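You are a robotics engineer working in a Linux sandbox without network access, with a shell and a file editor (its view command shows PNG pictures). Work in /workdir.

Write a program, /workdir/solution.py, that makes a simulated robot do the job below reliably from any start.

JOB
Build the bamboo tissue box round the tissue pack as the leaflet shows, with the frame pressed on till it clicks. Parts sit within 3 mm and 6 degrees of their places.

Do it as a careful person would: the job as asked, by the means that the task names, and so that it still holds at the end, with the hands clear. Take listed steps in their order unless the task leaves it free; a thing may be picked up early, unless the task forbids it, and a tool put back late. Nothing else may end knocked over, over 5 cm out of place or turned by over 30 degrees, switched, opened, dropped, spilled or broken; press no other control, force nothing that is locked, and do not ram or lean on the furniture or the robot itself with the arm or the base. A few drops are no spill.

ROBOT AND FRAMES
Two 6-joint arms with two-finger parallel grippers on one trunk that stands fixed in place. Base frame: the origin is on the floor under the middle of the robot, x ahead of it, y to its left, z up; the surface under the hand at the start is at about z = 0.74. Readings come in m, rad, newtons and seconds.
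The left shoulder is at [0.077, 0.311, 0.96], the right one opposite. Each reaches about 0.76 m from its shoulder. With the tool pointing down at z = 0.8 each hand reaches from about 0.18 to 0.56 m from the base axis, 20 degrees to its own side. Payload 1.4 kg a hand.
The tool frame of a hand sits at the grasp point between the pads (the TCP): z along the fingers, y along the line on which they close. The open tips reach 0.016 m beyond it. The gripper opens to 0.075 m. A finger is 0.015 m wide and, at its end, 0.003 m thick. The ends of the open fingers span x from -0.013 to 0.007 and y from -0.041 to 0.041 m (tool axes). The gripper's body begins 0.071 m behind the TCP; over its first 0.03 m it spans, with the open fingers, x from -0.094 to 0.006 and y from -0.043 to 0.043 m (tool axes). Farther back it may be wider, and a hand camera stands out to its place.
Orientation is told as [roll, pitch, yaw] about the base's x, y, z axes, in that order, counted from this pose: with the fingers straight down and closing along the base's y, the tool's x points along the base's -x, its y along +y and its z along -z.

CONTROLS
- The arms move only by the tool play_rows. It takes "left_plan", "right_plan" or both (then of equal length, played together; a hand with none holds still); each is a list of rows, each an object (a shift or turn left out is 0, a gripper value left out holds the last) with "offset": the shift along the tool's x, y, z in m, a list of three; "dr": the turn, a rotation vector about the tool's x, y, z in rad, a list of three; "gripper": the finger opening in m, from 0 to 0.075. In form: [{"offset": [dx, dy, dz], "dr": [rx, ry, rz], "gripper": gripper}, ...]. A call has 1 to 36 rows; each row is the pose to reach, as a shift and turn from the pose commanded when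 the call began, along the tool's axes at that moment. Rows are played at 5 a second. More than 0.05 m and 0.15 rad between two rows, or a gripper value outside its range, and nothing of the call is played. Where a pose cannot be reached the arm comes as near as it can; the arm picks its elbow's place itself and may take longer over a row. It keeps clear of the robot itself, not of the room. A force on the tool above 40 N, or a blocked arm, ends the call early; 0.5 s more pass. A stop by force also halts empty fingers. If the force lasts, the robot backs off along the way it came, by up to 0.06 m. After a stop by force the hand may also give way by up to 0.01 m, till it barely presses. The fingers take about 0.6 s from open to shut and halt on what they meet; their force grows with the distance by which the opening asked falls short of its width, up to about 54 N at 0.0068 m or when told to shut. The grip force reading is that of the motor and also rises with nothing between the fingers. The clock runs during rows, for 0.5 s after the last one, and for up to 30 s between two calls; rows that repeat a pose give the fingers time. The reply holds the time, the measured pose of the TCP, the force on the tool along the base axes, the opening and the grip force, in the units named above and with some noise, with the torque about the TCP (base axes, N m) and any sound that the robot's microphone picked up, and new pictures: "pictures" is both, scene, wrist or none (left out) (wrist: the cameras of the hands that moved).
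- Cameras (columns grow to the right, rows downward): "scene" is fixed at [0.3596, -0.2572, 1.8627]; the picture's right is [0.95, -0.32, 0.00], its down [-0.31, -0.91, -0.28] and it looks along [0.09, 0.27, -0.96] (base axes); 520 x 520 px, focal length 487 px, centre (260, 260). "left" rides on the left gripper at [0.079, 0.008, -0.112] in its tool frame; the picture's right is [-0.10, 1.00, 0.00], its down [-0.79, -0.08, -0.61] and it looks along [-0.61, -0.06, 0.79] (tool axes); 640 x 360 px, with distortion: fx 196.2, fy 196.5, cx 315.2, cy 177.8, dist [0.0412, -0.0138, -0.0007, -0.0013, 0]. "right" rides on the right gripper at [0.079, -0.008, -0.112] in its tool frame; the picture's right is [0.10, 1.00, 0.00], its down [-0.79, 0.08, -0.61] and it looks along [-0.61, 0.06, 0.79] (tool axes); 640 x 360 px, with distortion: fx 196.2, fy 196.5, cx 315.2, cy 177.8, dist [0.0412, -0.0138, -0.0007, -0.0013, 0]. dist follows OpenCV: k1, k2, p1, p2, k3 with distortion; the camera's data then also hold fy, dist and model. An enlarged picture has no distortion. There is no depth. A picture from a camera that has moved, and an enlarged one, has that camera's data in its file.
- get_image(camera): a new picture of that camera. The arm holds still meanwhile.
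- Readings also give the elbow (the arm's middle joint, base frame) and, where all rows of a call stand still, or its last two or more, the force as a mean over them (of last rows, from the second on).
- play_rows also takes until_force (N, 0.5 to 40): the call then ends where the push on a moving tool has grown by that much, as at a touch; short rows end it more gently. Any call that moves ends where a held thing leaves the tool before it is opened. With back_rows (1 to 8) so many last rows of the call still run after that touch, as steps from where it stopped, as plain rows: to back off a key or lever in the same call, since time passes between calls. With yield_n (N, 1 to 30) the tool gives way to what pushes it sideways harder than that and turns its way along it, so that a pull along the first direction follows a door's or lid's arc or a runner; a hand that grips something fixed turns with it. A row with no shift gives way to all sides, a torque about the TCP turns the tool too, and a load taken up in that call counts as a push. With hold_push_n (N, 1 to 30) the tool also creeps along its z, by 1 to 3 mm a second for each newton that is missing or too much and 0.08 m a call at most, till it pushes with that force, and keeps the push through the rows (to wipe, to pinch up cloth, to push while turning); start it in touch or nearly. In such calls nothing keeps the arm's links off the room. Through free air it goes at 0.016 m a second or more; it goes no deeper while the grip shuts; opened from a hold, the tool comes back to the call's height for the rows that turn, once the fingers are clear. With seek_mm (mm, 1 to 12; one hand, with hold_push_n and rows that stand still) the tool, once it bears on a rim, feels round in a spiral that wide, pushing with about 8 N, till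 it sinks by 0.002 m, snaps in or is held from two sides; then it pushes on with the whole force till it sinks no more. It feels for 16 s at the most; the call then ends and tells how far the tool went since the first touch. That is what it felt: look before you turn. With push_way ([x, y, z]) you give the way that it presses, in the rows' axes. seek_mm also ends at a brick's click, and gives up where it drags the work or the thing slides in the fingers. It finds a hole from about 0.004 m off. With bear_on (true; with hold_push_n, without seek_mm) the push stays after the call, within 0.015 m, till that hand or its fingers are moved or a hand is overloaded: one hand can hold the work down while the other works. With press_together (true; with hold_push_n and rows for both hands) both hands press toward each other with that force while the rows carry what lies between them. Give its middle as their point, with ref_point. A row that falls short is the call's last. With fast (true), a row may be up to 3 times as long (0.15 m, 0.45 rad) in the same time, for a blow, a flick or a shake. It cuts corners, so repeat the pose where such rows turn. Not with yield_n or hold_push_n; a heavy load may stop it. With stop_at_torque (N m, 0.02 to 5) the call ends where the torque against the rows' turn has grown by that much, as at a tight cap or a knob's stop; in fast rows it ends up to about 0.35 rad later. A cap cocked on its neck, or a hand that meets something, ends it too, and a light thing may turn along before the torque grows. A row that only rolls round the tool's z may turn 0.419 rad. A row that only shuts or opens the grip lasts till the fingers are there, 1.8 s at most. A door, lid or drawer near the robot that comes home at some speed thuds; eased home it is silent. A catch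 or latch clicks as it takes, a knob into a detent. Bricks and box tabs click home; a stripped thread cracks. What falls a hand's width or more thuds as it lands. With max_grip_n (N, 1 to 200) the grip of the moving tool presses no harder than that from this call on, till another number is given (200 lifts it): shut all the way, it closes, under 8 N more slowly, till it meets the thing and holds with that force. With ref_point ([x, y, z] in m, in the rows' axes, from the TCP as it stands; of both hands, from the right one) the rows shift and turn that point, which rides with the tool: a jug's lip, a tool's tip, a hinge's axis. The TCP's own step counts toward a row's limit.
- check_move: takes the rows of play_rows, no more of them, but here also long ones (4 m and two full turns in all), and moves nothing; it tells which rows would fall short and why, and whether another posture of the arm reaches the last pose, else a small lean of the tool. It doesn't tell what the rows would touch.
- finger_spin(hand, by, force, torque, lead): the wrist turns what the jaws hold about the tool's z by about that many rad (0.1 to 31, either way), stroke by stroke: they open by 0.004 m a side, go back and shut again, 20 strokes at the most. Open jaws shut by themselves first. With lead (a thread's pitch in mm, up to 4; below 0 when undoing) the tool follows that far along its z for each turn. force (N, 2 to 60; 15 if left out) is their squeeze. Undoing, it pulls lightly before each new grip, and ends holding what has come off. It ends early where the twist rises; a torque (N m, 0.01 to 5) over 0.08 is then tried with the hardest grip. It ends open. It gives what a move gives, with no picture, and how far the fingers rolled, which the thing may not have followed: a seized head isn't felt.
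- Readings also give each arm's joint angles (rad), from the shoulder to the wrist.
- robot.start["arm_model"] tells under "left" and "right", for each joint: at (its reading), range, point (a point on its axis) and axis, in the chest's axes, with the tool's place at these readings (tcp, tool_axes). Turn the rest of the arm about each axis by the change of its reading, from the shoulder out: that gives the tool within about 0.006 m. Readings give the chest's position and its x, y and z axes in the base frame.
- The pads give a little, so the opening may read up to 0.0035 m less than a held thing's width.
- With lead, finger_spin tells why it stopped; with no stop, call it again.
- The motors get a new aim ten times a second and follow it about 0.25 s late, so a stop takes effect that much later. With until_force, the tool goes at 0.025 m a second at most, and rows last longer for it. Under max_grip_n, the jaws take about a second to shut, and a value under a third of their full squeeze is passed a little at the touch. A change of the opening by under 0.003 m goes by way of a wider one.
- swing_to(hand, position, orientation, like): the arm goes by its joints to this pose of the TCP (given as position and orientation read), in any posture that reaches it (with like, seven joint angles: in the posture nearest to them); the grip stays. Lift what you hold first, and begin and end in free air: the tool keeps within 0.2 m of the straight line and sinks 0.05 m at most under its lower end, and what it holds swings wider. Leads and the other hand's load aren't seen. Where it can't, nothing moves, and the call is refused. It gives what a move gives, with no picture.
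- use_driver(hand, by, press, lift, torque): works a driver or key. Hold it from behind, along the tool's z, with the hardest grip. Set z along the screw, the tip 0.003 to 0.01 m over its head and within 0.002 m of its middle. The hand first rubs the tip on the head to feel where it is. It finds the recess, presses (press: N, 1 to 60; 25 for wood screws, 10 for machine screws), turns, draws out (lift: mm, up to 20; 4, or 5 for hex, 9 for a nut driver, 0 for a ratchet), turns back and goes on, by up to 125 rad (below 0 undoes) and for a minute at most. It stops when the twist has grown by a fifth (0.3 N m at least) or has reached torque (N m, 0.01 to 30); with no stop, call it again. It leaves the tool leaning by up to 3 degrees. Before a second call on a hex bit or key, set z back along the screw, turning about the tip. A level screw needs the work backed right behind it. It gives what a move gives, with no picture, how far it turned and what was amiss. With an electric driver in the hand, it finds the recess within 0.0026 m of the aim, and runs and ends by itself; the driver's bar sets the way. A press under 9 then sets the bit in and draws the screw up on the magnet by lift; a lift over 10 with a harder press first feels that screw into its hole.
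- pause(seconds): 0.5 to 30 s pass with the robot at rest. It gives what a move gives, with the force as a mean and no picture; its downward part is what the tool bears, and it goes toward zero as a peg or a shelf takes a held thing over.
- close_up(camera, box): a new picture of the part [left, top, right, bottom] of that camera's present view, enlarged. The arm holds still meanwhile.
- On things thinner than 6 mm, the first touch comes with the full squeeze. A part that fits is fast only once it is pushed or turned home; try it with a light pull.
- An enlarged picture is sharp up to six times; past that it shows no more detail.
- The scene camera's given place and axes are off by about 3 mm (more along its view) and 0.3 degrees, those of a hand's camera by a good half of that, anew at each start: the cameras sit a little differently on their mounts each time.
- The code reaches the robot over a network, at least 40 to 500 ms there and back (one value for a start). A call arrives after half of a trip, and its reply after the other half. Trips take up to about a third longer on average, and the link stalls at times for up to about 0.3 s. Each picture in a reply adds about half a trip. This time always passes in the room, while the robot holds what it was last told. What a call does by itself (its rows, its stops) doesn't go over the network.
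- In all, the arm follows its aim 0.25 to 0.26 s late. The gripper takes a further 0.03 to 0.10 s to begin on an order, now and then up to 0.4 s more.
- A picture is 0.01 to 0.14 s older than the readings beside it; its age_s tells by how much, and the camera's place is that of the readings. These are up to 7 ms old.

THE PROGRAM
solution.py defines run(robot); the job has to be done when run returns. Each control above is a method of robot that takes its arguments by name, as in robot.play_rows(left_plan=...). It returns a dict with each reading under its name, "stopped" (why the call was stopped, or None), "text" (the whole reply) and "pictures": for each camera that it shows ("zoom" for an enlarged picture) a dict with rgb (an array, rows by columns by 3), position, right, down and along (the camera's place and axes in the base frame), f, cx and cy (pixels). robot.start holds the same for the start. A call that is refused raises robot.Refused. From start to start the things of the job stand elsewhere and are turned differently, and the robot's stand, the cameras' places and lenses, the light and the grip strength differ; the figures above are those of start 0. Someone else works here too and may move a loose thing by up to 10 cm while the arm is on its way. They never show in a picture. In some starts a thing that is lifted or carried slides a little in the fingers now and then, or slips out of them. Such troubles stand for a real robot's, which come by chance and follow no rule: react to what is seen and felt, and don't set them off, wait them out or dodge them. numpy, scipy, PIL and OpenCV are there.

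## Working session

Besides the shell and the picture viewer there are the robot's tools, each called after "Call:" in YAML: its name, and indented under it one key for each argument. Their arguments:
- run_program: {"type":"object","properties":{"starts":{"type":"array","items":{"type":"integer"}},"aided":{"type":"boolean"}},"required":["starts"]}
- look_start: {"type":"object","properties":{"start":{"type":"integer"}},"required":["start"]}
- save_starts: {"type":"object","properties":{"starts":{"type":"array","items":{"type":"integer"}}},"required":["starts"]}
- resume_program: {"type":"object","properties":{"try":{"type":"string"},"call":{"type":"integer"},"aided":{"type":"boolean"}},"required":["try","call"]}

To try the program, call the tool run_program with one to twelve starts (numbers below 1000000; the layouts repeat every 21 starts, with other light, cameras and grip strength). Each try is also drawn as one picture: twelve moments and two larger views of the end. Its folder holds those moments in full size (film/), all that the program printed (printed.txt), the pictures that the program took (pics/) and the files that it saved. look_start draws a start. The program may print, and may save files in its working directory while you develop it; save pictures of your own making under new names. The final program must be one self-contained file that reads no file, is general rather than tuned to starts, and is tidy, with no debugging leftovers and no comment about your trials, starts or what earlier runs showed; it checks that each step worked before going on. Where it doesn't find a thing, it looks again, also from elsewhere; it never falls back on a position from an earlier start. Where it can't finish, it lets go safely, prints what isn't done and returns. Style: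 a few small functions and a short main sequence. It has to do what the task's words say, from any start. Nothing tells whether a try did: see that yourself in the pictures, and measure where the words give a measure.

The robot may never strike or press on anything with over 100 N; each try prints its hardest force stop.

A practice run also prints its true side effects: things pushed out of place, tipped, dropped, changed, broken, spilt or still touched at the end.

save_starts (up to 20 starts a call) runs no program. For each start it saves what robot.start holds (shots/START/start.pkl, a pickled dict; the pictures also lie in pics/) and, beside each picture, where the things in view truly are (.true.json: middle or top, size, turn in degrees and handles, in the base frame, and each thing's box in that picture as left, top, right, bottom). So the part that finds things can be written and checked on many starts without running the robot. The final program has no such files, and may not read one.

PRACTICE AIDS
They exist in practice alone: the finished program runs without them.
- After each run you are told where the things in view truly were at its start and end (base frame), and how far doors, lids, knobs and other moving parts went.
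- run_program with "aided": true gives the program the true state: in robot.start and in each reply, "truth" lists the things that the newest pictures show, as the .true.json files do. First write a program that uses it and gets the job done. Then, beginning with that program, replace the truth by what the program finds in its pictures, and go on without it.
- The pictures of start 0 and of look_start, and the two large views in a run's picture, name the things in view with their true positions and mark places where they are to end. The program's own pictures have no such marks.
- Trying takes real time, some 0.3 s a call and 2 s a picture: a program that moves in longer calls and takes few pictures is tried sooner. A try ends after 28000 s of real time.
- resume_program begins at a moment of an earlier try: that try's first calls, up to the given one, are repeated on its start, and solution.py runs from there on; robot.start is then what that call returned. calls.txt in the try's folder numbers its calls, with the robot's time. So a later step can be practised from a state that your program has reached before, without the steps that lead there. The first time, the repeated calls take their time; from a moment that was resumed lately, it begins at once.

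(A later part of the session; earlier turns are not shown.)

```bash
cd /workdir && cat src/e_arm.py dev/dbg.py
```

```text
# ---------------------------------------------------------------- an arm that learns where its hand truly is

CRUISE = TABLE + 0.128
PLATFORM = np.array([0.17, 0.48, 0.865])
WIDE_OPEN = 0.075
ERROR_SPREAD = np.r_[[0.04] * 6, [0.008] * 3, 0.006, 0.015, 0.002, [0.002] * 3, [0.008] * 3]
MODEL_NOISE = np.diag([0.0013] * 3 + [0.006] * 3) ** 2
OUTERMOST = np.vstack([HOUSING, blades(WIDE_OPEN)])
OUTERMOST = OUTERMOST[ConvexHull(OUTERMOST).vertices]
IN_HAND = np.array([0.0015, 0.0004, 0.0015, 0.008, 0.025, 0.008])


def read_pose(reply, hand):
    return pose(reply[hand + "_position"], Rotation.from_euler("xyz", reply[hand + "_orientation"]).as_matrix() @ DOWN)


def tool_at(position, yaw=0.0, tilt=0.0, lean=0.0):
    """A tool pose from fingers-down: tilted about the closing line, leant across it, then turned."""
    return pose(position, rot(Z * yaw) @ rot(X * lean) @ rot(-Y * tilt) @ DOWN)


class Arm:
    """Poses given to an arm are true ones; it converts them with a model of its errors fitted to its pictures."""

    def __init__(self, robot, bench, hand):
        self.robot, self.bench, self.hand = robot, bench, hand
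        self.reading = self.command = read_pose(robot.start, hand)
        self.mount = self.given_mount = inv(self.reading) @ camera_pose(robot.start["pictures"][hand])
        self.lens = robot.start["pictures"][hand]
        self.gap, self.force, self.heard = WIDE_OPEN, np.zeros(3), ""
        self.load, self.grip, self.adrift = None, None, True
        self.shots, self.residue, self.covariance = [], np.zeros(6), np.diag(ERROR_SPREAD ** 2)
        self.set_errors(np.zeros(len(ERROR_SPREAD)))

    # the model: offsets of the joints, of the shoulder and of the tool

    def set_errors(self, errors):
        shoulder = pose(SHOULDER[self.hand])
        self.errors = errors
        self.root = nudged(shoulder, errors[6:12]) @ inv(shoulder)
        self.end = nudged(np.eye(4), errors[12:])

    def model(self, q):
        """The tool's pose at these readings, and how it changes with the errors."""
        tool, points, axes = chain(self.hand, q + self.errors[:6])
        tool = self.root @ tool @ self.end
        points = np.vstack([apply(self.root, points), [SHOULDER[self.hand]] * 3, [tool[:3, 3]] * 3])
        axes = np.vstack([axes @ self.root[:3, :3].T, np.eye(3), tool[:3, :3].T])
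        turns, shifts = np.c_[np.cross(axes, tool[:3, 3] - points), axes], np.c_[axes, 0 * axes]
        return tool, np.vstack([turns[:6], shifts[6:9], turns[6:9], shifts[9:], turns[9:]]).T

    def learn(self, reading, tool, noise):
        q = inverse(self.hand, reading)[0]
        self.shots.append((q, tool, np.linalg.inv(MODEL_NOISE + noise)))
        for _ in range(2):
            information, pull = np.diag(ERROR_SPREAD ** -2.0), -self.errors / ERROR_SPREAD ** 2
            for angles, seen, weight in self.shots:
                expected, rates = self.model(angles)
                information = information + rates.T @ weight @ rates
                pull = pull + rates.T @ weight @ gap_between(seen, expected)
            self.covariance = np.linalg.inv(information)
            self.set_errors(self.errors + self.covariance @ pull)
        self.residue = gap_between(tool, self.model(q)[0])

    def true(self, reading):
        return nudged(self.model(inverse(self.hand, reading)[0])[0], self.residue)

    @property
    def tool(self):
        return self.true(self.reading)

    def joints(self, tool):
        """The readings for a tool pose, and the room left: in rad at the joints' ends, in dm at full stretch."""
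        q, spare = inverse(self.hand, inv(self.root) @ nudged(tool, -self.residue) @ inv(self.end))
        q = q - self.errors[:6]
        spare = min(spare, (1 - math.cos(max(0.0, q[2] - FORE_BEND))) * UPPER * FORE / (UPPER + FORE))
        return q, min((q - Q_LOW).min(), (Q_HIGH - q).min(), 10 * (spare - 0.002))

    def room(self, tool):
        """The room left at a pose; none if the hand would meet the platform or the arm's own foot."""
        q, room = self.joints(tool)
        if room < -0.02 or tool[0, 3] > 0.38:
            return room
        points = apply(forward(self.hand, q), OUTERMOST)
        foot = np.linalg.norm(points[:, :2] - SHOULDER[self.hand][:2], axis=1) < 0.09
        return -1.0 if foot.any() or (np.abs(points) < PLATFORM).all(axis=1).any() else room

    # free space

    def fits(self, tool, gap, relief):
        """Whether the hand and the forearm keep clear of the things at this pose."""
        if not (relief.clears(apply(tool, blades(gap))) and relief.clears(apply(tool, HOUSING), wide=True)):
            return False
        elbow, wrist, hand = apply(self.root, chain(self.hand, self.joints(tool)[0] + self.errors[:6])[1][2:5])
        spine = np.vstack([np.linspace(wrist, hand, 4), np.linspace(wrist, (wrist + elbow) / 2, 6)])
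        return relief.clears((spine[:, None] + LINK).reshape(-1, 3), wide=True)

    def within_reach(self, tool, room=0.03):
        """This pose, drawn toward the shoulder or away from it as far as needed."""
        inward = (SHOULDER[self.hand] - tool[:3, 3]) * (1, 1, 0)
        inward *= math.copysign(1 / np.linalg.norm(inward), np.linalg.norm(inward) - 0.38)
        return next((t for t in (shifted(tool, inward * d) for d in np.arange(0, 0.2, 0.005)) if self.room(t) > room), None)

    def way_up(self, tool, cargo):
        """Poses that raise the hand, and these points riding with it, above everything on the table."""
        rise = CRUISE - apply(tool, np.vstack([OUTERMOST, cargo]))[:, 2].min()
        poses = [tool]
        for _ in range(math.ceil(rise / 0.015)):
            poses.append(self.within_reach(shifted(poses[-1], Z * 0.015), 0.0))
            if poses[-1] is None:
                return None
        return poses

    def cargo(self):
        return apply(self.grip, np.vstack(self.load.shape.corners)) if self.load else np.zeros((0, 3))

    # moving

    def note(self, reply):
        self.reading, self.gap = read_pose(reply, self.hand), reply[self.hand + "_finger_gap"]
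        self.force = np.array(reply.get(self.hand + "_mean force", reply[self.hand + "_force"]))
        self.heard += " ".join(line for line in reply["text"].splitlines() if line.startswith("heard"))
        if self.load:
            self.load.pose = self.tool @ self.grip
        return reply

    def play(self, readings, gap=None, **options):
        """Plays poses as they are read; tells why it stopped, if it did."""
        for first in range(0, len(readings), 36):
            steps = [inv(self.command) @ reading for reading in readings[first:first + 36]]
            rows = [{"offset": step[:3, 3].tolist(), "dr": rotvec(step).tolist()} for step in steps]
            if gap is not None:
                rows[0]["gripper"] = float(gap)
            reply = self.note(self.robot.play_rows(**{self.hand + "_plan": rows}, **options))
            self.command = self.command @ steps[-1]
            if reply["stopped"] or "hold_push_n" in options:
                self.command, self.adrift = self.reading, True
            if reply["stopped"]:
                return reply["stopped"]
        return None

    def follow(self, poses, pace=0.04, rest=0, gap=None, **options):
        readings = [self.command]
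        for tool in poses:
            q, room = self.joints(tool)
            if room < -0.02:
                raise Trouble(f"the way is out of reach {q} {room} {len(readings)} {len(poses)}")
            readings += between(readings[-1], forward(self.hand, q), pace, 0.14)
        return self.play(readings[1:] + readings[-1:] * rest, gap, **options)

    def line(self, goal, pace=0.02, **options):
        return self.follow(between(self.true(self.command), goal, pace), **options)

    def set_gap(self, gap, **options):
        self.play([self.command], gap, **options)

    def settle(self, reading):
        """Commands a pose outright, in free air, so that the command is known again."""
        angles = Rotation.from_matrix(reading[:3, :3] @ DOWN).as_euler("xyz")
        self.note(self.robot.swing_to(hand=self.hand, position=reading[:3, 3].tolist(), orientation=angles.tolist()))
        self.command, self.adrift = reading, False

    def travel(self, goal, gap=None):
        """Goes up, across above everything, and down to the goal."""
        cargo = self.cargo()
        up, down = self.way_up(self.true(self.command), cargo), self.way_up(goal, cargo)
        if not (up and down):
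            raise Trouble("no way up")
        start, end = self.joints(up[-1])[0], self.joints(down[-1])[0]
        count = math.ceil((np.abs(end - start).max() + np.abs(end - start).sum()) / 0.24)
        across = [nudged(self.model(q)[0], self.residue) for q in np.linspace(start, end, count + 1)[1:-1]]
        across = [(self.way_up(tool, cargo) or [tool])[-1] for tool in across]
        stopped = self.follow(up[2::2] + up[-1:] + across + down[-1:] + down[-3:0:-2] + [goal, goal], gap=gap)
        if stopped:
            raise Trouble(stopped)
        if self.adrift:
            self.settle(self.command)

    def park(self):
        side = SIDE[self.hand]
        self.travel(tool_at((0.16, 0.58 * side, 0.95), 1.2 * side), gap=None if self.load else WIDE_OPEN)

    # looking

    def picture(self, points, least):
        """An enlarged view of these points, and the tool's reading as it was taken."""
        local = apply(inv(self.tool @ self.mount), points)
        pixels = self.lens["f"] * local[:, :2] / np.maximum(local[:, 2:], 0.02) + (self.lens["cx"], self.lens["cy"])
        box = box_round(np.vstack([pixels - 20, pixels + 20]), np.array([640, 360]), least, 16 / 9)
        picture = self.robot.close_up(camera=self.hand, box=box)["pictures"]["zoom"]
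        self.reading = camera_pose(picture) @ inv(self.given_mount)
        return View(picture, self.tool @ self.mount)

    def find_fingers(self):
        """Finds where the camera sits on the hand, from the fingertips in its picture."""
        view = self.picture(apply(self.tool, [(0, -0.045, 0.01), (0, 0.045, 0.01)]), 150)
        hand = gripper(self.tool, WIDE_OPEN)
        fit = Fit(view, hand, [Freedom(hand, self.tool, (0.002, 0.002, 0.002, 0, 0, 0))])
        print("fingers", self.hand, round(fit.support(*hand), 2), fit.amount * 2)  # DEBUG
        if fit.support(*hand) < 0.6:
            return False
        offset = inv(self.tool) @ fit.motions()[0] @ self.tool
        self.mount = inv(offset) @ self.mount
        self.shots = [(q, seen @ offset, weight) for q, seen, weight in self.shots]
        return True

    def look(self, *focus, loose=None, least=320):
        """Fits the things in view to a picture of the focus; tells whether each of the focus was found."""
        view = self.picture(np.vstack([body.points() for body in focus]), least)
        tool, rates = self.tool, self.model(inverse(self.hand, self.reading)[0])[1]
        in_view = [body.base or body for body in self.bench.bodies if view.inside(view.project(body.points()), -30).any()]
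        things = [body for body in self.bench.without(self.load) if (body.base or body) in in_view + [f.base or f for f in focus]]
        doubt = np.linalg.cholesky(rates @ self.covariance @ rates.T + MODEL_NOISE)
        freedoms = [Freedom(things, pose(tool[:3, 3]), doubt)]
        for body in sorted(things, key=lambda thing: thing.base is not None):
            freedoms.append(Freedom(self.bench.group(body), body.pose, (loose or {}).get(body, slack(body))))
        held = [self.load] if self.load else []
        for body in held:
            body.pose = tool @ self.grip
            freedoms.append(Freedom(held, tool, (loose or {}).get(body, IN_HAND)))
        fit = Fit(view, things + held + gripper(tool, self.gap), freedoms)
        record(self, fit, focus)  # DEBUG
        if min(fit.support(body) for body in focus) < 0.55:
            return False
        back = inv(fit.motions()[0])
        for body, at in [(body, back @ fit.pose_of(body)) for body in things if fit.support(body.base or body) > 0.45]:
            body.pose = at
        self.learn(self.reading, back @ tool, doubt @ np.linalg.inv(fit.information)[:6, :6] @ doubt.T)
        for body in held:
            self.grip = inv(tool) @ fit.pose_of(body)
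            body.pose = self.tool @ self.grip
        return True

    def calibrate(self):
        """Looks at the nearest things in several postures."""
        shoulder, fingers = SHOULDER[self.hand], False
        things = sorted(self.bench.all("stand", "rack", "board", "frame"), key=lambda b: np.linalg.norm(b.pose[:3, 3] - shoulder))
        postures = ((0, 0, 0), (1.4, 0, 0), (1.2, 0.2, -0.4), (0, 0.4, 0), (-1.4, 0, 0), (0.3, 0, 0), (-0.6, 0.2, 0))
        for k, (roll, tilt, lean) in enumerate(postures):
            thing = things[k % 2]
            way = thing.pose[:3, 3] - shoulder
            tool = tool_at((0, 0, 0), math.atan2(way[1], way[0]) + roll * SIDE[self.hand], tilt, lean * SIDE[self.hand])
            camera = tool @ self.mount
            aim = camera[:3, 3] + camera[:3, 2] * (camera[2, 3] + 0.17) / -camera[2, 2]
            tool = self.within_reach(shifted(tool, thing.pose[:3, 3] - aim), 0.15)
            if tool is None:
                continue
            self.travel(tool, gap=WIDE_OPEN)
            fingers = fingers or self.find_fingers()
            self.look(thing, least=480)
            if fingers and len(self.shots) >= 5:
                return
        if len(self.shots) < 3:
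            raise Trouble(f"the {self.hand} hand's camera does not find the kit")

import pickle, time, builtins, traceback
from PIL import Image
np.set_printoptions(precision=2,suppress=True,linewidth=200)
OUT=open('out.txt','w'); NLOOK=[0]; T0=time.time()
def print(*a): builtins.print(*a,file=OUT,flush=True)
def drawfit(fit,s=1.5):
    im=cv2.resize(fit.view.rgb,None,fx=s,fy=s,interpolation=cv2.INTER_CUBIC)
    if len(fit.rest)==0: return im
    for p in fit.pixels(fit.amount*0): cv2.circle(im,tuple(((p+.5)*s-.5).round().astype(int)),0,(255,255,0),-1)
    for p,f in zip(fit.pixels(fit.amount),fit.found):
        cv2.circle(im,tuple((((p+.5)*s-.5)*16).round().astype(int)),14,(0,0,255) if f>.5 else (255,0,0),-1,cv2.LINE_AA,4)
    return im
def mm(t): return np.r_[t[:3]*1000,np.degrees(t[3:])].round(1)
def record(arm,fit,focus):
    NLOOK[0]+=1; Image.fromarray(drawfit(fit)).save(f'look{NLOOK[0]:03d}.jpg',quality=88)
    T=arm.tool; back=inv(fit.motions()[0])
    s=f'  look{NLOOK[0]:03d} {arm.hand[0]} tool {mm(gap_between(back@T,T))}'
    for b in focus: s+=f' | {b.kind} {fit.support(b):.2f}/{fit.seen(b):.0f} {mm(gap_between((np.eye(4) if b is arm.load else back)@fit.pose_of(b),b.pose))}'
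    print(s)
class Rec:
    def __init__(s, robot): s.r=robot; s.start=robot.start; s.Refused=robot.Refused; s.n=0; s.truth=None
    def __getattr__(s, name):
        def f(**k):
            s.n+=1; r=getattr(s.r,name)(**k)
            if 'truth' in r: s.truth=r['truth']
            if name in('play_rows','swing_to','pause'):
                h=k.get('hand') or ('left' if 'left_plan' in k else 'right')
                ex=[l for l in r['text'].split('\n') if not l.startswith(('left_','right_','time','chest','left joints','right joints'))]
                print(f"    #{s.n} t{r['time']} {name[:5]} {h[0]} n{len(k.get(h+'_plan',[]))}",{a:b for a,b in k.items() if a not in('left_plan','right_plan','hand','position','orientation')} or '',r[h+'_position'],'F',r[h+'_force'],'gap',r[h+'_finger_gap'],r[h+'_gripper_force'],ex or '')
            return r
        return f
_run=run
def run(robot):
    try: _run(Rec(robot))
    except BaseException: print(traceback.format_exc()); builtins.print(traceback.format_exc()[-600:])
    print('real',round(time.time()-T0),'cpu',round(time.process_time()))
```

```bash
cd /workdir && cat dev/e4.py dev/e6.py dev/lib.py dev/tab.py dev/t_surv.py util.py; cat runs/009_start1/out.txt | cut -c1-260 | head -120
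```

```text
def touch(arm,T,deep=.004,pace=.001):
    arm.line(shifted(T,Z*.004)); f0=arm.force.copy()
    for d in np.arange(.003,-deep,-.001):
        arm.line(shifted(T,Z*d),rest=2); print('   touch',round(d*1000,1),'at',((arm.tool[:3,3]-T[:3,3])*1000).round(1),(arm.force-f0).round(1))
def tip_at(p,yaw,tilt,lean,gap=0):
    T=tool_at((0,0,0),yaw,tilt,lean); P=apply(T,blades(gap)); low=P[P[:,2]<P[:,2].min()+.0005].mean(0); low[2]=P[:,2].min()
    return shifted(T,np.array(p)-low)
def run(robot):
    bench=Bench(robot); arms=[Arm(robot,bench,h) for h in SIDE]
    for a in arms: a.park()
    print(bench.survey())
    for a in arms: a.calibrate(); print(a.errors*1000); a.park()
    arm=arms[0]
    T=tip_at((.28,.12,TABLE),-.6,0,0); arm.travel(shifted(T,Z*.03),gap=0); arm.look(bench.all('board')[0],least=480); touch(arm,T)
    for kind,top in(('lid',.014),('pack',.05),('plate',.01)):
        b=bench.all(kind)[0]
        for tilt,lean,roll in((0,.9,1.57),(.7,0,0)):
            arm=min(arms,key=lambda a:np.linalg.norm(b.pose[:3,3]-SHOULDER[a.hand]))
            way=(b.pose[:3,3]-SHOULDER[arm.hand])*(1,1,0); way/=np.linalg.norm(way); hd=math.atan2(way[1],way[0])
            off={'lid':(0,.03),'pack':(0,.012),'plate':(0,.021)}[kind]
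            p=min((apply(b.pose,(0,s*off[1],top)) for s in(-1,1)),key=lambda p:p@way)
            C=[tip_at(p,hd+s*roll,tilt,-s*lean) for s in(-1,1)]; rel=Relief(bench.without(b))
            C=[T for T in C if arm.room(T)>.03 and arm.fits(T,0,rel)]
            print(kind,tilt,lean,len(C))
            if not C: continue
            T=C[0]; G=inv(b.pose)@T
            arm.travel(shifted(T,Z*.03),gap=0); arm.look(b); arm.line(shifted(b.pose@G,Z*.008)); arm.look(b); T=b.pose@G; p0=b.pose.copy()
            arm.line(shifted(T,-Z*.003),pace=.003,rest=2); print('pressed',mm(gap_between(arm.tool,T)),arm.force)
            arm.line(shifted(T,-Z*.003-way*.03),pace=.004,rest=2); print('dragged',mm(gap_between(arm.tool,T)),arm.force)
            arm.line(shifted(arm.tool,Z*.03)); b.pose=shifted(b.pose,-way*.015)
            ok=arm.look(b,loose={b:(.015,.015,0,0,0,.2)},least=480); print('MOVED',kind,tilt,lean,ok,mm(gap_between(b.pose,p0)),'along',-(b.pose[:3,3]-p0[:3,3])@way)
            arm.park()

def tip_at(p,yaw,tilt,lean,gap=0):
    T=tool_at((0,0,0),yaw,tilt,lean); P=apply(T,blades(gap)); low=P[P[:,2]<P[:,2].min()+.0005].mean(0); low[2]=P[:,2].min()
    return shifted(T,np.array(p)-low)
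def run(robot):
    bench=Bench(robot); arms=[Arm(robot,bench,h) for h in SIDE]
    for a in arms: a.park()
    print(bench.survey())
    for a in arms: a.calibrate(); a.park()
    for kind,top,off,deep,tilt,lean,roll,gap in(('lid',.014,.03,.012,0,.9,1.57,0),('lid',.014,0,.007,0,.9,1.57,0),('lid',.014,.03,.012,.65,0,0,.03),('pack',.05,.012,.012,0,.9,1.57,0),('pack',.05,.012,.012,.9,0,0,.03),('pack',.05,.012,.010,.6,0,0,.03),('plate',.01,0,.007,0,.9,1.57,0)):
        b=bench.all(kind)[0]
        try:
            arm=min(arms,key=lambda a:np.linalg.norm(b.pose[:3,3]-SHOULDER[a.hand]))
            way=(b.pose[:3,3]-SHOULDER[arm.hand])*(1,1,0); way/=np.linalg.norm(way); hd=math.atan2(way[1],way[0])
            p=min((apply(b.pose,(0,s*off,top)) for s in(-1,1)),key=lambda p:p@way)+way*(0 if off else .006)
            C=[tip_at(p,hd+s*roll,tilt,-s*lean,gap) for s in(-1,1)]; rel=Relief(bench.without(b))
            C=[T for T in C if arm.room(shifted(T,-Z*deep))>.03 and arm.fits(T,gap,rel)]
            print(kind,off,tilt,lean,len(C))
            if not C: continue
            T=C[0]; G=inv(b.pose)@T
            arm.travel(shifted(T,Z*.02),gap=gap); arm.look(b); T=b.pose@G; p0=b.pose.copy()
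            arm.line(shifted(T,-Z*deep),pace=.004,rest=2); print('pressed',mm(gap_between(arm.tool,T)),arm.force)
            arm.line(shifted(T,-Z*deep-way*.03),pace=.004,rest=2); print('dragged',mm(gap_between(arm.tool,T)),arm.force)
            arm.line(shifted(T,Z*.03-way*.03)); b.pose=shifted(b.pose,-way*.015)
            ok=arm.look(b,loose={b:(.015,.015,0,0,0,.2)},least=480); print('MOVED',kind,off,tilt,lean,ok,mm(gap_between(b.pose,p0)),'along',-(b.pose[:3,3]-p0[:3,3])@way)
            arm.park()
            if not ok: bench.survey()
        except Trouble as e: print('TROUBLE',e)
import sys,json,pickle,glob,time,os
sys.path[:0]=['/workdir']
from util import *
for _f in sorted(glob.glob('/workdir/src/[a-y]_*.py')): exec(compile(open(_f).read(),_f,'exec'))
np.set_printoptions(precision=3,suppress=True,linewidth=170)
def loadpic(p):
    c=json.load(open(p.replace('.png','.json'))); c={k:(np.array(v) if isinstance(v,list) else v) for k,v in c.items()}
    c['rgb']=np.array(Image.open(p).convert('RGB'))
    if 'dist' in c:
        K=np.array([[c['f'],0,c['cx']-.5],[0,c['fy'],c['cy']-.5],[0,0,1]]);K2=K.copy();K2[1,1]=c['f']
        c['rgb']=cv2.undistort(c['rgb'],K,c['dist'],None,K2)
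    return c
def draw(fit,s=2,prior=False):
    im=cv2.resize(fit.view.rgb,None,fx=s,fy=s,interpolation=cv2.INTER_CUBIC)
    if len(fit.rest)==0: return im
    if prior:
        for p in fit.pixels(fit.amount*0): cv2.circle(im,tuple(((p+.5)*s-.5).round().astype(int)),1,(255,255,0),-1)
    for p,f in zip(fit.pixels(fit.amount),fit.found):
        cv2.circle(im,tuple((((p+.5)*s-.5)*16).round().astype(int)),14,(0,0,255) if f>.5 else (255,0,0),-1,cv2.LINE_AA,4)
    return im
KIND={'floor board':'board','grooved post':'post','short panel':'short','long panel':'long','tissue pack':'pack','press plate':'plate','slotted lid':'lid','box frame':'frame','post stand':'stand','panel rack':'rack'}
def truebodies(th,postyaw=0):
    o=[]
    for t in th:
        if t['name'] not in KIND: continue
        k=KIND[t['name']]; z=t['foot_top_z'][0]+(.01 if k=='post' else 0)
        o.append(Body(k,flat(*t['centre'][:2],z,math.radians(t['yaw']+(postyaw if k=='post' else 0)))))
    return o
def truth(i): return json.load(open(f'/workdir/shots/{i}/pics/000_scene.true.json'))['things']
exec(open('dev/lib.py').read())
for i in range(20):
    s=f'{i:2d} '
    for t in truth(i):
        k=KIND.get(t['name'])
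        if k in('board','pack','plate','lid','frame','rack','stand'):
            c=np.array(t['centre'][:2]); h=min(SIDE,key=lambda h:np.linalg.norm(c-(.06,.3*SIDE[h]))); d=c-(.06,.3*SIDE[h])
            rel=math.degrees(wrap(math.radians(t['yaw'])-math.atan2(d[1],d[0]),math.pi))
            s+=f'{k} {h[0].upper()}{np.linalg.norm(d):.3f} {rel:4.0f}| '
    print(s)
exec(open('dev/lib.py').read())
class Fake:
    def __init__(s,i): s.p=loadpic(f'shots/{i}/pics/000_scene.png')
    def get_image(s,camera): return {'pictures':{'scene':s.p}}
    def close_up(s,camera,box): return {'pictures':{'zoom':s.p}}
import io,contextlib
for i in map(int,sys.argv[1:]):
    t=time.time(); b=Bench(Fake(i)); o=io.StringIO()
    with contextlib.redirect_stdout(o): m=b.survey()
    T=truebodies(truth(i)); e=''
    for x in b.bodies:
        c=[t_ for t_ in T if t_.kind==x.kind]
        if not c: continue
        d=min(np.linalg.norm(x.pose[:2,3]-t_.pose[:2,3]) for t_ in c)
        if d>.013: e+=f' {x.kind}:{d*1000:.0f}'
    print(i,'missing',m,'off',e,f'{time.time()-t:.0f}s',[l[7:] for l in o.getvalue().split('\n') if l.startswith('search')])
from PIL import Image
import numpy as np
def mont(l,n,name,scale=1):
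    l=[Image.fromarray(i) if isinstance(i,np.ndarray) else (Image.open(i) if isinstance(i,str) else i) for i in l]
    w=max(i.size[0] for i in l);h=max(i.size[1] for i in l)
    m=Image.new('RGB',(w*n,h*((len(l)+n-1)//n)))
    for k,i in enumerate(l): m.paste(i,((k%n)*w,(k//n)*h))
    if scale!=1: m=m.resize((int(m.size[0]*scale),int(m.size[1]*scale)),Image.LANCZOS)
    m.save(name)
    #1 t3.4 play_ l n13  [0.1595, 0.5788, 0.9512] F [-0.2, -1.4, -1.1] gap 0.0749 0.1 
    #2 t4.6 swing l n0  [0.1596, 0.5796, 0.9506] F [0.1, -0.8, 1.1] gap 0.0749 0.0 
    #3 t10.0 play_ r n21  [0.1602, -0.5786, 0.9502] F [0.5, 1.1, 1.2] gap 0.0747 0.1 
    #4 t11.2 swing r n0  [0.1599, -0.5793, 0.9502] F [-1.6, 1.8, -0.6] gap 0.0747 0.1 
search frame 0.96 0.9
search lid 0.95 0.79
search stand 0.96 0.94
grooves [0.73 0.81 0.91 0.83]
grooves [0.87 0.93 0.88 0.81]
grooves [0.87 0.92 0.87 0.82]
grooves [0.89 0.76 0.7  0.86]
search rack 0.87 0.99
search board 0.93 0.91
search plate 0.96 0.97
search pack 0.9 0.98
[]
    #13 t43.0 play_ l n17  [0.3269, 0.2572, 0.9105] F [1.4, 0.8, 0.4] gap 0.0749 0.1 
fingers left 0.7 [ 0.57 -3.36 -0.64]
  look001 l tool [-0.9  2.4  0.8  0.2  1.8  3.5] | stand 0.95/48 [-0.1  0.1  0.  -0.  -0.   0.1]
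    #16 t51.6 play_ l n27  [0.3935, -0.036, 0.9139] F [-3.3, 2.3, -1.4] gap 0.0749 0.1 
  look002 l tool [-1.4  1.5 -0.3  0.3  0.4 -0.1] | board 0.93/75 [ 0.8 -0.4  0.   0.  -0.  -0. ]
    #18 t59.2 play_ l n26  [0.2532, 0.0627, 0.9114] F [1.1, -2.2, 0.5] gap 0.0749 0.0 
  look003 l tool [-0.3  3.1 -1.6 -0.3 -0.2 -0.1] | stand 0.94/50 [-0.   0.1  0.  -0.  -0.  -0. ]
    #20 t66.7 play_ l n25  [0.3482, 0.141, 0.9133] F [0.6, -0.8, 0.0] gap 0.0749 0.0 
  look004 l tool [-1.  -0.3  0.6  0.2  0.4 -0.2] | board 0.85/74 [ 0.1 -1.  -0.   0.   0.  -0. ]
    #22 t74.4 play_ l n26  [0.4838, 0.346, 0.9118] F [-2.0, -0.2, -0.5] gap 0.0749 0.0 
  look005 l tool [ 2.6 -1.4 -0.  -0.  -0.1 -0. ] | stand 0.97/62 [-0.5  0.   0.  -0.   0.   0. ]
    #24 t81.6 play_ l n24  [0.1532, 0.5848, 0.9487] F [0.0, 2.1, 0.6] gap 0.0749 0.2 
    #25 t86.0 play_ r n17  [0.3422, -0.2608, 0.9112] F [-1.3, -0.4, -0.3] gap 0.0747 0.1 
fingers right 0.82 [-1.59  1.42  0.08]
  look006 r tool [ 1.6 -1.5  1.1 -1.5  0.4  0.7] | rack 0.97/74 [ 0.  -0.3  0.  -0.   0.  -0. ]
    #28 t94.5 play_ r n26  [0.5351, -0.2691, 0.9119] F [-3.7, -0.7, 0.1] gap 0.0747 0.0 
  look007 r tool [-0.2  1.  -2.2 -0.4  0.1 -0.1] | frame 0.91/124 [ 0.2 -0.2  0.  -0.  -0.  -0. ]
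    #30 t102.5 play_ r n28  [0.2767, -0.0759, 0.9087] F [0.8, 0.6, 0.1] gap 0.0747 0.0 
  look008 r tool [ 0.3 -3.  -1.   0.   0.1  0.1] | rack 0.96/68 [ 0.2  0.1 -0.   0.  -0.   0.1]
    #32 t111.8 play_ r n27  [0.2863, -0.3642, 0.9098] F [-0.2, -1.0, 0.4] gap 0.0747 0.0 
  look009 r tool [-1.3  1.1 -0.5  0.   0.  -0. ] | frame 0.97/97 [ 0.2 -0.7 -0.  -0.  -0.   0. ]
    #34 t120.6 play_ r n28  [0.4886, -0.3622, 0.9099] F [-4.0, 0.0, -1.0] gap 0.0747 0.0 
  look010 r tool [-0.1 -1.   2.  -0.3 -0.3 -0.4] | rack 0.92/92 [-0.4  0.6  0.  -0.   0.  -0. ]
    #36 t128.6 play_ r n25  [0.1591, -0.5816, 0.9481] F [-0.2, -0.8, -0.7] gap 0.0747 0.0 
lid 0.03 0 0.9 2
    #37 t136.6 play_ l n33  [0.6674, 0.216, 0.7962] F [-1.7, -0.5, 1.0] gap 0.0 34.4 
  look011 l tool [ 1.2 -4.6 -3.7 -0.4  0.3 -0.2] | lid 0.97/148 [-0.2  1.1  0.  -0.  -0.  -0. ]
    #39 t140.6 play_ l n10  [0.6716, 0.2214, 0.7751] F [-0.3, -0.7, 3.2] gap 0.0 34.5 
pressed [ 4.7 -1.4 -3.5 -0.2 -1.8 -0. ] [-0.98  0.09  3.14]
    #40 t143.6 play_ l n10  [0.6379, 0.2256, 0.7668] F [1.1, 0.3, -1.6] gap 0.0 34.5 
dragged [-29.3   3.  -11.4   0.2  -0.6  -0.1] [ 2.26 -0.34 -2.7 ]
    #41 t145.2 play_ l n3  [0.6364, 0.2263, 0.8059] F [1.9, -0.9, -1.5] gap 0.0 34.3 
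  look012 l tool [-0.2  0.1 -0.7  0.   0.1  0. ] | lid 0.97/120 [14.  -5.  -0.  -0.  -0.  -0.2]
MOVED lid 0.03 0 0.9 True [-0.9 -3.3 -0.  -0.  -0.  -0.2] along 0.00047514833197015254
    #43 t153.8 play_ l n33  [0.1501, 0.5833, 0.9507] F [0.3, 2.0, 0.6] gap 0.0744 0.1 
lid 0 0 0.9 2
    #44 t162.2 play_ l n35  [0.7015, 0.2191, 0.8003] F [-3.1, 2.1, 1.0] gap 0.0 39.7 
  look013 l tool [-0.6 -1.5  0.6  0.  -0.  -0. ] | lid 0.95/144 [0.3 0.7 0.  0.  0.  0.1]
    #46 t165.9 play_ l n9  [0.7035, 0.2226, 0.772] F [-2.7, 1.1, 1.0] gap 0.0 39.7 
pressed [-0.   0.3 -6.6  0.1  0.1  0.1] [-3.96  0.52  1.82]
    #47 t168.9 play_ l n10  [0.6764, 0.2252, 0.7736] F [3.0, -0.2, 0.4] gap 0.0 39.1 
dragged [-26.9   3.   -5.   -0.1  -0.9  -0.2] [ 3.37 -0.07 -0.48]
    #48 t170.3 play_ l n2  [0.6735, 0.2265, 0.8064] F [-0.1, -0.6, -1.7] gap 0.0 39.2 
  look014 l tool [ 0.7  0.3 -0.5  0.   0.  -0.1] | lid 0.96/124 [ 4.3 -1.1 -0.  -0.  -0.  -1.4]
MOVED lid 0 0 0.9 True [-10.6   0.7  -0.   -0.   -0.   -1.4] along 0.010592921898719973
    #50 t179.3 play_ l n34  [0.1488, 0.5839, 0.9499] F [0.4, 0.6, 0.2] gap 0.0751 0.1 
lid 0.03 0.65 0 2
    #51 t186.8 play_ l n30  [0.6616, 0.2242, 0.7987] F [0.3, 0.1, 0.5] gap 0.0308 0.1 
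  look015 l tool [-0.9 -0.2  0.8 -0.   0.3  0.2] | lid 0.81/158 [ 0.2  2.  -0.   0.  -0.   0.5]
    #53 t191.3 play_ l n11  [0.6687, 0.2268, 0.7752] F [-1.7, -0.2, 7.2] gap 0.0308 0.1 
pressed [ 5.4 -0.8 -1.6 -0.3 -1.4 -0.1] [-2.48 -0.17  7.02]
    #54 t194.3 play_ l n10  [0.6484, 0.2286, 0.7759] F [3.0, 0.0, 2.2] gap 0.0308 0.0 
dragged [-14.8   1.1  -1.2  -0.5  -3.9  -0.2] [ 4.77 -0.77  2.31]
    #55 t195.9 play_ l n3  [0.6334, 0.2299, 0.8042] F [-2.6, 0.6, -1.2] gap 0.0308 0.0 
  look016 l tool [ 0.9  2.7 -1.2  0.2  0.1  0.1] | lid 0.94/115 [ 6.2  0.9 -0.   0.  -0.  -1.5]
MOVED lid 0.03 0.65 0 True [-8.7  2.7 -0.   0.  -0.  -1.5] along 0.008911358185458356
    #57 t204.0 play_ l n28  [0.1475, 0.5837, 0.9498] F [0.2, 1.5, 0.6] gap 0.0744 0.1 
pack 0.012 0 0.9 2
    #58 t213.0 play_ r n35  [0.7175, -0.0988, 0.826] F [-1.3, 0.7, 0.2] gap 0.0 39.0 
  look017 r tool [-0.3  0.2 -2.2 -0.1 -0.   0.3] | pack 0.74/79 [-0.2 -0.9  0.  -0.  -0.  -0. ]
    #60 t217.0 play_ r n10  [0.7233, -0.0967, 0.8061] F [-2.9, -1.1, 3.4] gap 0.0 38.6 
pressed [ 6.1  1.9 -1.6  0.4 -2.   0.1] [-4.4  -1.15  3.2 ]
    #61 t220.0 play_ r n10  [0.6955, -0.1042, 0.8061] F [2.9, 1.1, 0.9] gap 0.0 38.9 
dragged [-21.6  -5.9  -1.4   0.8  -2.5   0.1] [3.43 1.01 1.29]
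    #62 t221.6 play_ r n3  [0.6883, -0.1071, 0.8368] F [4.9, 0.7, -1.9] gap 0.0 38.7 
  look018 r tool [ 0.4 -0.2 -2.7 -0.2 -0.1 -0. ] | pack 0.65/59 [11.9  3.   0.  -0.   0.   0.4]
MOVED pack 0.012 0 0.9 True [-2.5 -1.4  0.  -0.   0.   0.4] along 0.0027627574933875047
    #64 t230.6 play_ r n35  [0.16, -0.5803, 0.9518] F [-0.6, -1.0, -1.3] gap 0.0746 0.2 
pack 0.012 0.9 0 2
    #65 t239.0 play_ r n35  [0.7173, -0.0969, 0.8309] F [2.4, 0.7, -0.3] gap 0.0299 0.1 
  look019 r tool [-0.4 -0.1  1.  -0.1 -0.3 -0.1] | pack 0.56/105 [-0.1  0.  -0.   0.  -0.  -0.2]
    #67 t243.3 play_ r n11  [0.7242, -0.0943, 0.8093] F [-3.7, -1.5, 2.1] gap 0.0299 0.0 
pressed [ 6.7  2.7 -1.7  0.5 -2.2 -0. ] [-2.7  -1.17  2.88]
    #68 t246.3 play_ r n10  [0.6961, -0.1041, 0.8085] F [-3.2, -1.8, 2.6] gap 0.0299 0.1 
dragged [-21.   -7.2  -2.3   0.6  -2.4  -0.1] [1.79 0.78 2.33]
    #69 t248.0 play_ r n3  [0.6882, -0.1066, 0.8398] F [6.3, 2.7, -1.2] gap 0.0299 0.1 
  look020 r tool [-0.3  0.6 -0.8  0.   0.1 -0. ] | pack 0.45/73 [12.1  5.5 -0.  -0.  -0.   1.5]
MOVED pack 0.012 0.9 0 False [-14.4  -4.4   0.    0.    0.    0. ] along 0.01500000000000003
    #71 t257.5 play_ r n35  [0.16, -0.5815, 0.9492] F [0.4, -1.1, -0.3] gap 0.0746 0.0 
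search frame 0.96 0.91
search lid 0.95 0.77
search stand 0.96 0.97
grooves [0.9  0.82 0.74 0.82]
grooves [0.94 0.88 0.79 0.88]
grooves [0.91 0.86 0.8  0.86]
grooves [0.9  0.75 0.71 0.87]
search rack 0.87 0.99
search board 0.92 0.91
search plate 0.96 0.97
search pack 0.89 0.98
pack 0.012 0.6 0 0
plate 0 0 0.9 2
    #80 t305.9 play_ l n35  [0.7462, 0.3461, 0.7964] F [-3.3, 0.5, 1.1] gap 0.0001 39.0 
  look021 l tool [ 0.4  0.4  1.3  0.4  0.2 -0. ] | plate 0.97/168 [-0.2 -0.2  0.   0.   0.   0.1]
    #82 t310.1 play_ l n10  [0.7444, 0.3461, 0.7684] F [-3.2, 0.1, 1.8] gap 0.0001 39.7 
pressed [-0.7 -0.4 -5.9  0.3  0.2 -0.2] [-3.74 -0.04  1.72]
    #83 t313.2 play_ l n10  [0.7169, 0.3431, 0.7683] F [3.4, 0.2, -1.3] gap 0.0001 39.3 
dragged [-28.1  -3.3  -6.    0.3  -0.4  -0.4] [ 3.89  0.34 -1.52]
    #84 t314.6 play_ l n2  [0.7154, 0.3438, 0.8036] F [3.3, 1.0, -2.4] gap 0.0001 39.0 
  look022 l tool [-0.   0.3 -0.1 -0.   0.  -0. ] | plate 0.97/131 [ 2.5 -1.   0.  -0.  -0.  -1.5]
MOVED plate 0 0 0.9 True [-12.4  -2.1   0.   -0.   -0.   -1.5] along 0.012556813195969596
    #86 t323.5 play_ l n34  [0.15, 0.5848, 0.9467] F [0.0, 1.6, 0.0] gap 0.0747 0.1 
real 390 cpu 76
```

View /workdir/pics/layouts.png

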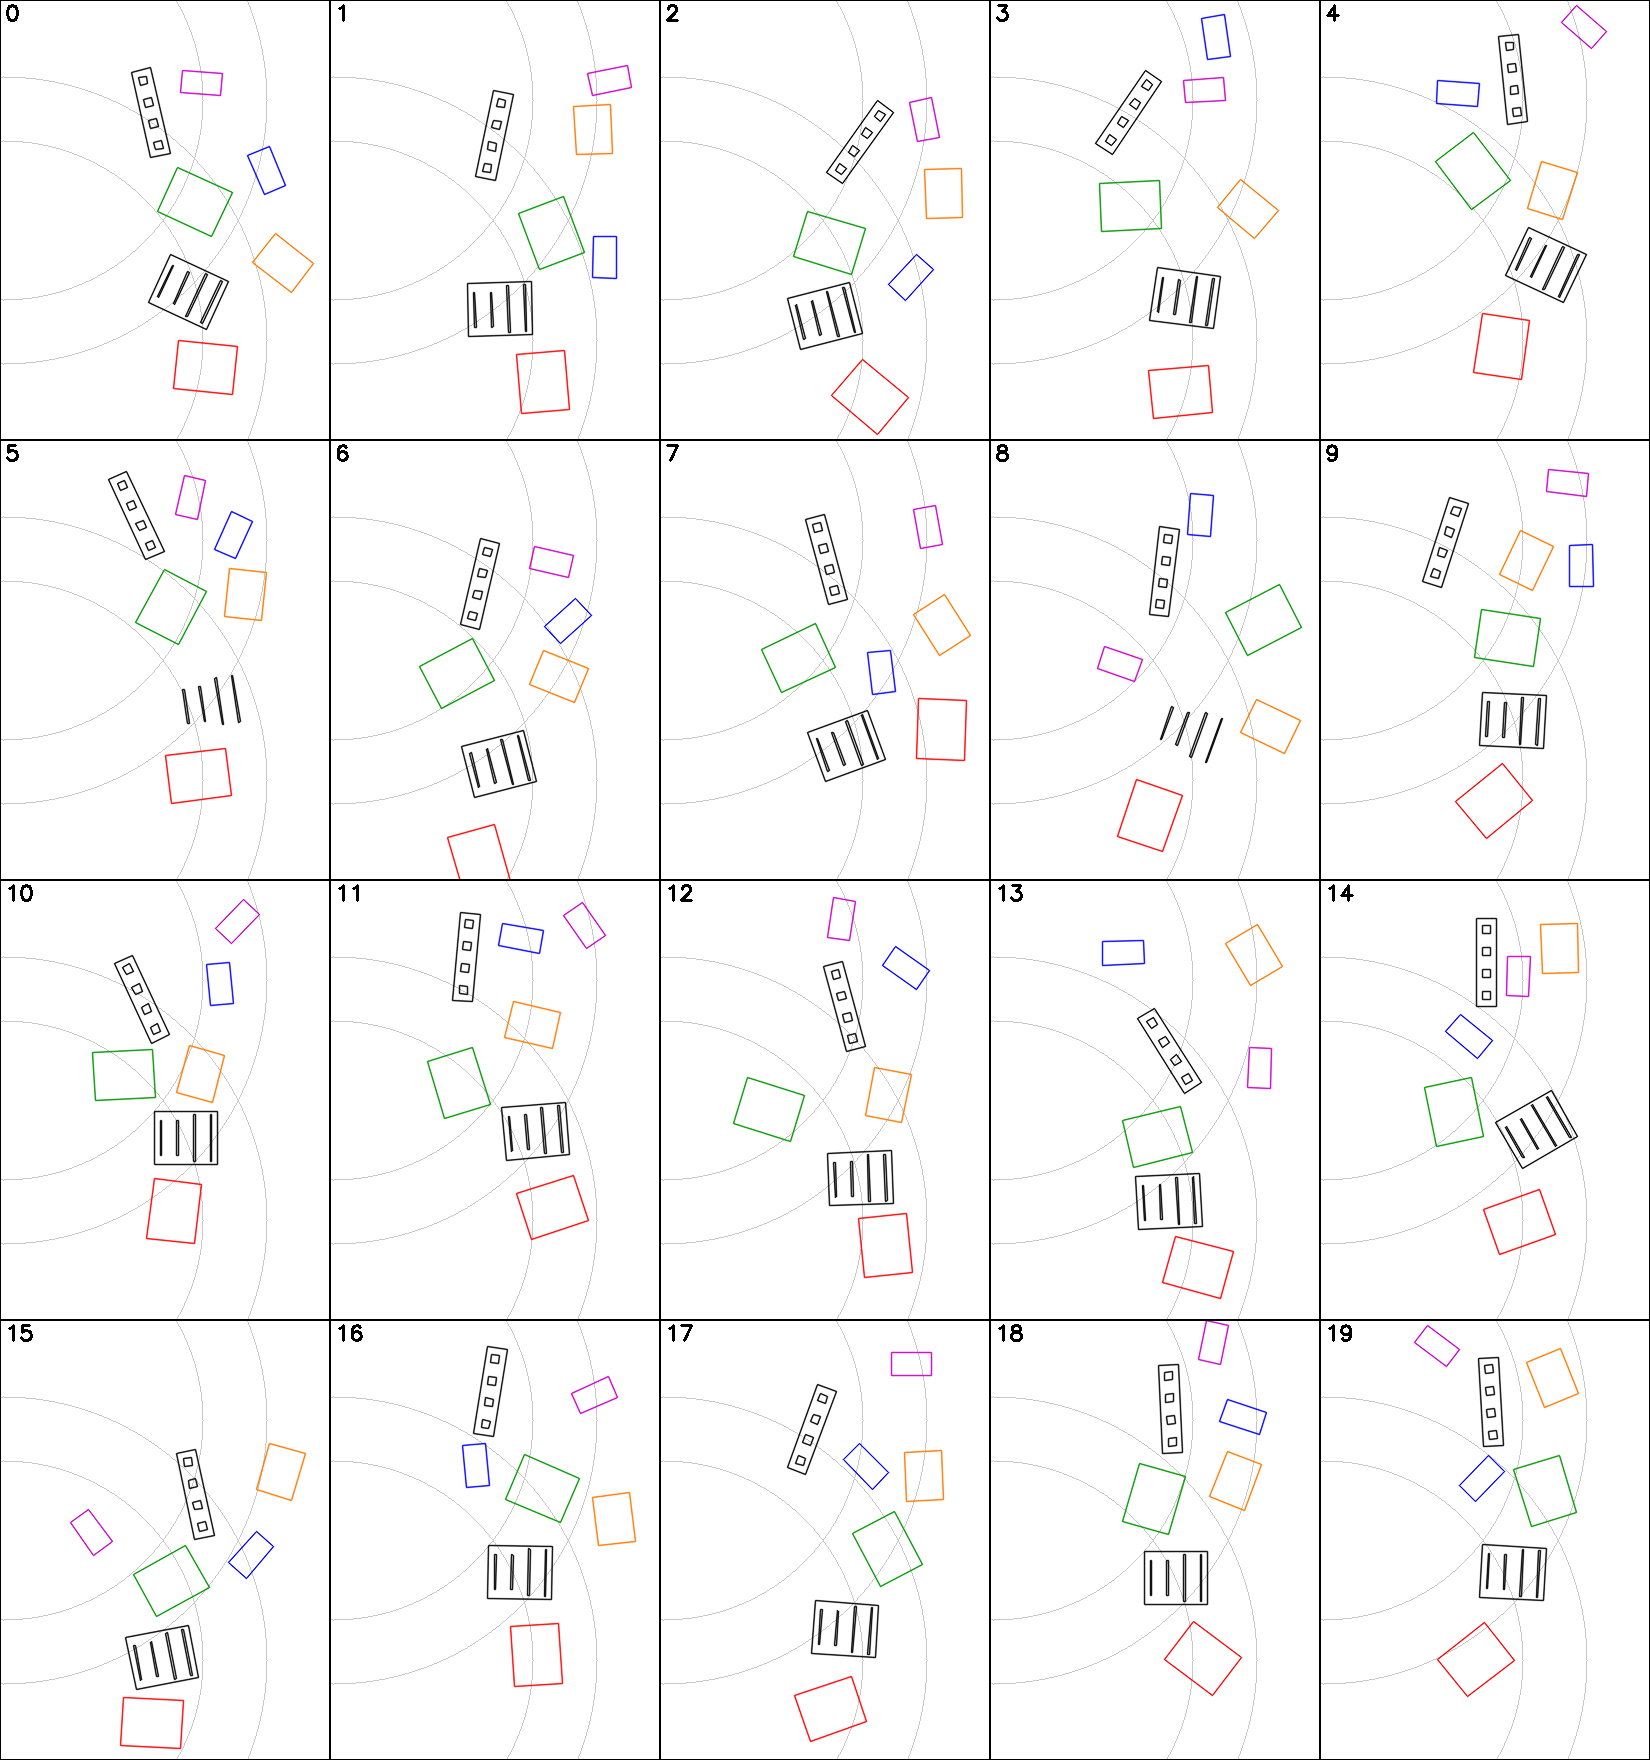

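View /workdir/start0/pics/000_scene.png

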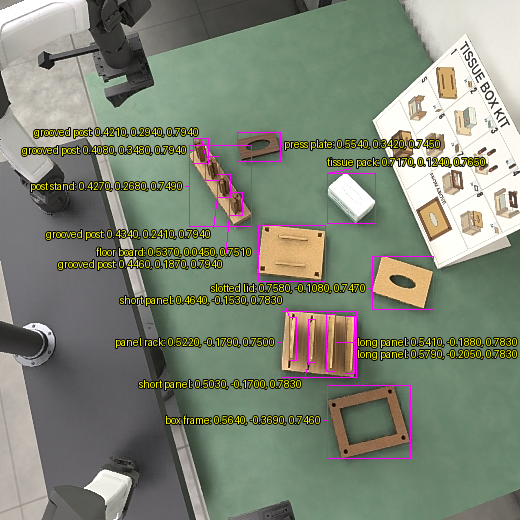

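```bash
cd /workdir && export OMP_NUM_THREADS=1 OPENBLAS_NUM_THREADS=1; python3 dev/tab.py; ls pics shots shots/0 shots/0/pics; cat shots/0/pics/000_scene.true.json | head -c 5000
```

```text
 0 board L0.541    3| pack L0.680  -52| plate L0.496   -9| lid R0.724  -53| frame R0.509    2| stand L0.368  -72| rack R0.478   50| 
 1 board R0.606   85| pack R0.708   72| plate L0.691    7| lid L0.652  -80| frame R0.533  -74| rack R0.422   81| stand L0.411  -89| 
 2 board R0.480  -47| pack R0.638   33| plate L0.653  -75| lid L0.737  -69| frame R0.534  -25| rack R0.406  -84| stand L0.501   66| 
 3 board L0.432   40| pack L0.577   82| plate L0.527    1| lid L0.690  -17| frame R0.484   20| stand L0.339   61| rack R0.489   70| 
 4 board L0.412  -27| pack L0.334   -7| plate L0.675  -57| lid L0.614  -85| frame R0.444   84| rack R0.586   46| stand L0.476   90| 
 5 board L0.450   84| pack L0.574   64| plate L0.479   65| lid L0.619  -83| frame R0.486    6| stand L0.337  -75| 
 6 board R0.407  -13| pack L0.619   62| plate L0.547   -6| lid R0.620  -47| frame R0.414  -45| rack R0.415  -82| stand L0.381  -86| 
 7 board L0.448   66| pack R0.607   70| plate L0.661  -83| lid L0.727  -40| frame R0.704   78| stand L0.409  -68| rack R0.464  -81| 
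 8 board L0.703   44| pack L0.520   78| plate R0.427  -62| lid R0.704  -37| frame R0.399   84| stand L0.433  -86| 
 9 board L0.520   19| pack L0.646  -83| plate L0.626  -19| lid L0.509   71| frame R0.429   46| stand L0.304   73| rack R0.495   69| 
10 board L0.383   41| pack L0.540  -83| plate L0.601   32| lid L0.545  -79| frame R0.427   80| stand L0.348  -57| rack R0.499   66| 
11 board L0.405  -33| pack L0.478  -24| plate L0.641  -67| lid L0.509   -0| frame R0.548   15| stand L0.336   75| rack R0.551   71| 
12 board R0.381  -63| pack L0.606  -38| plate L0.468   62| lid L0.630  -74| frame R0.558  -77| rack R0.502   80| stand L0.456  -67| 
13 board R0.458  -13| pack L0.330  -10| plate L0.699  -74| lid L0.653  -65| frame R0.523   -2| rack R0.440   87| stand L0.473  -36| 
14 board R0.423   61| pack L0.388  -19| plate L0.486   87| lid L0.594   84| frame R0.489   21| rack R0.578  -83| stand L0.407   84| 
15 board R0.462    4| pack R0.672   26| plate L0.356   -2| lid L0.704   85| frame R0.402   20| rack R0.396  -80| stand L0.513  -57| 
16 board L0.549   -5| pack L0.373  -67| plate L0.654   19| lid L0.743  -63| frame R0.507  -87| stand L0.397   71| rack R0.515   64| 
17 board R0.624  -88| pack L0.518  -32| plate L0.634  -13| lid L0.665  -75| frame R0.434   35| rack R0.459   76| stand L0.370   74| 
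18 board L0.446  -80| pack L0.623  -19| plate L0.582   59| lid L0.623   83| frame R0.522  -37| rack R0.499   66| stand L0.442   89| 
19 board L0.581  -55| pack L0.421   66| plate L0.337  -70| lid L0.581  -78| frame R0.380   38| rack R0.521   62| stand L0.419   87| 
pics:
layouts.png
m1.png
m2.png

shots:
0
1
10
11
12
13
14
15
16
17
18
19
2
3
4
5
6
7
8
9

shots/0:
pics
start.pkl

shots/0/pics:
000_left.json
000_left.png
000_left.true.json
000_right.json
000_right.png
000_right.true.json
000_scene.json
000_scene.png
000_scene.true.json
{"time_s": 0.0, "things": [{"name": "floor board", "centre": [0.537, 0.045, 0.751], "size": [0.15, 0.12, 0.022], "yaw": 155.0, "tilt": 0, "foot_top_z": [0.74, 0.762], "box": [258, 225, 325, 281]}, {"name": "grooved post", "centre": [0.408, 0.348, 0.794], "size": [0.02, 0.02, 0.093], "yaw": -77.0, "tilt": 0, "foot_top_z": [0.748, 0.841], "box": [193, 138, 208, 163]}, {"name": "grooved post", "centre": [0.421, 0.294, 0.794], "size": [0.02, 0.02, 0.093], "yaw": 13.0, "tilt": 0, "foot_top_z": [0.748, 0.841], "box": [205, 156, 219, 180]}, {"name": "grooved post", "centre": [0.434, 0.241, 0.794], "size": [0.02, 0.02, 0.093], "yaw": 13.0, "tilt": 0, "foot_top_z": [0.748, 0.841], "box": [217, 174, 230, 197]}, {"name": "grooved post", "centre": [0.446, 0.187, 0.794], "size": [0.02, 0.02, 0.093], "yaw": 103.0, "tilt": 0, "foot_top_z": [0.748, 0.841], "box": [229, 192, 242, 215]}, {"name": "short panel", "centre": [0.464, -0.153, 0.783], "size": [0.087, 0.004, 0.074], "yaw": -115.0, "tilt": 0, "foot_top_z": [0.746, 0.82], "box": [289, 317, 296, 360]}, {"name": "short panel", "centre": [0.503, -0.17, 0.783], "size": [0.087, 0.004, 0.074], "yaw": -115.0, "tilt": 0, "foot_top_z": [0.746, 0.82], "box": [308, 319, 315, 362]}, {"name": "long panel", "centre":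 [0.541, -0.188, 0.783], "size": [0.117, 0.004, 0.074], "yaw": -115.0, "tilt": 0, "foot_top_z": [0.746, 0.82], "box": [326, 314, 335, 371]}, {"name": "long panel", "centre": [0.579, -0.205, 0.783], "size": [0.117, 0.004, 0.074], "yaw": -115.0, "tilt": 0, "foot_top_z": [0.746, 0.82], "box": [345, 316, 354, 373]}, {"name": "tissue pack", "centre": [0.717, 0.124, 0.765], "size": [0.104, 0.058, 0.05], "yaw": 113.0, "tilt": 0, "foot_top_z": [0.74, 0.79], "box": [327, 173, 375, 223]}, {"name": "press plate", "centre": [0.554, 0.342, 0.745], "size": [0.1, 0.056, 0.01], "yaw": -4.0, "tilt": 0, "foot_top_z": [0.74, 0.75], "box": [237, 132, 280, 161]}, {"name": "slotted lid", "centre": [0.758, -0.108, 0.747], "size": [0.122, 0.092, 0.014], "yaw": 142.0, "tilt": 0, "foot_top_z": [0.74, 0.754], "box": [372, 256, 433, 309]}, {"name": "box frame", "centre": [0.564, -0.369, 0.746], "size": [0.15, 0.12, 0.012], "yaw": 174.0, "tilt": 0, "foot_top_z": [0.74, 0.752], "box": [327, 385, 410, 458]}, {"name": "post stand", "centre": [0.427, 0.268, 0.749], "size": [0.22, 0.05, 0.018], "yaw": -77.0, "tilt": 0, "foot_top_z": [0.74, 0.758], "box": [189, 145, 251, 226]}, {"name": "panel rack", "centre": [0.522, -0.179, 0.75], "size": [0.132, 0.16, 0.02], "yaw": -115.0, "tilt": 0, "foot_top_z": [0.74, 0.76], "box": [281, 311, 356, 377]}]}
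```

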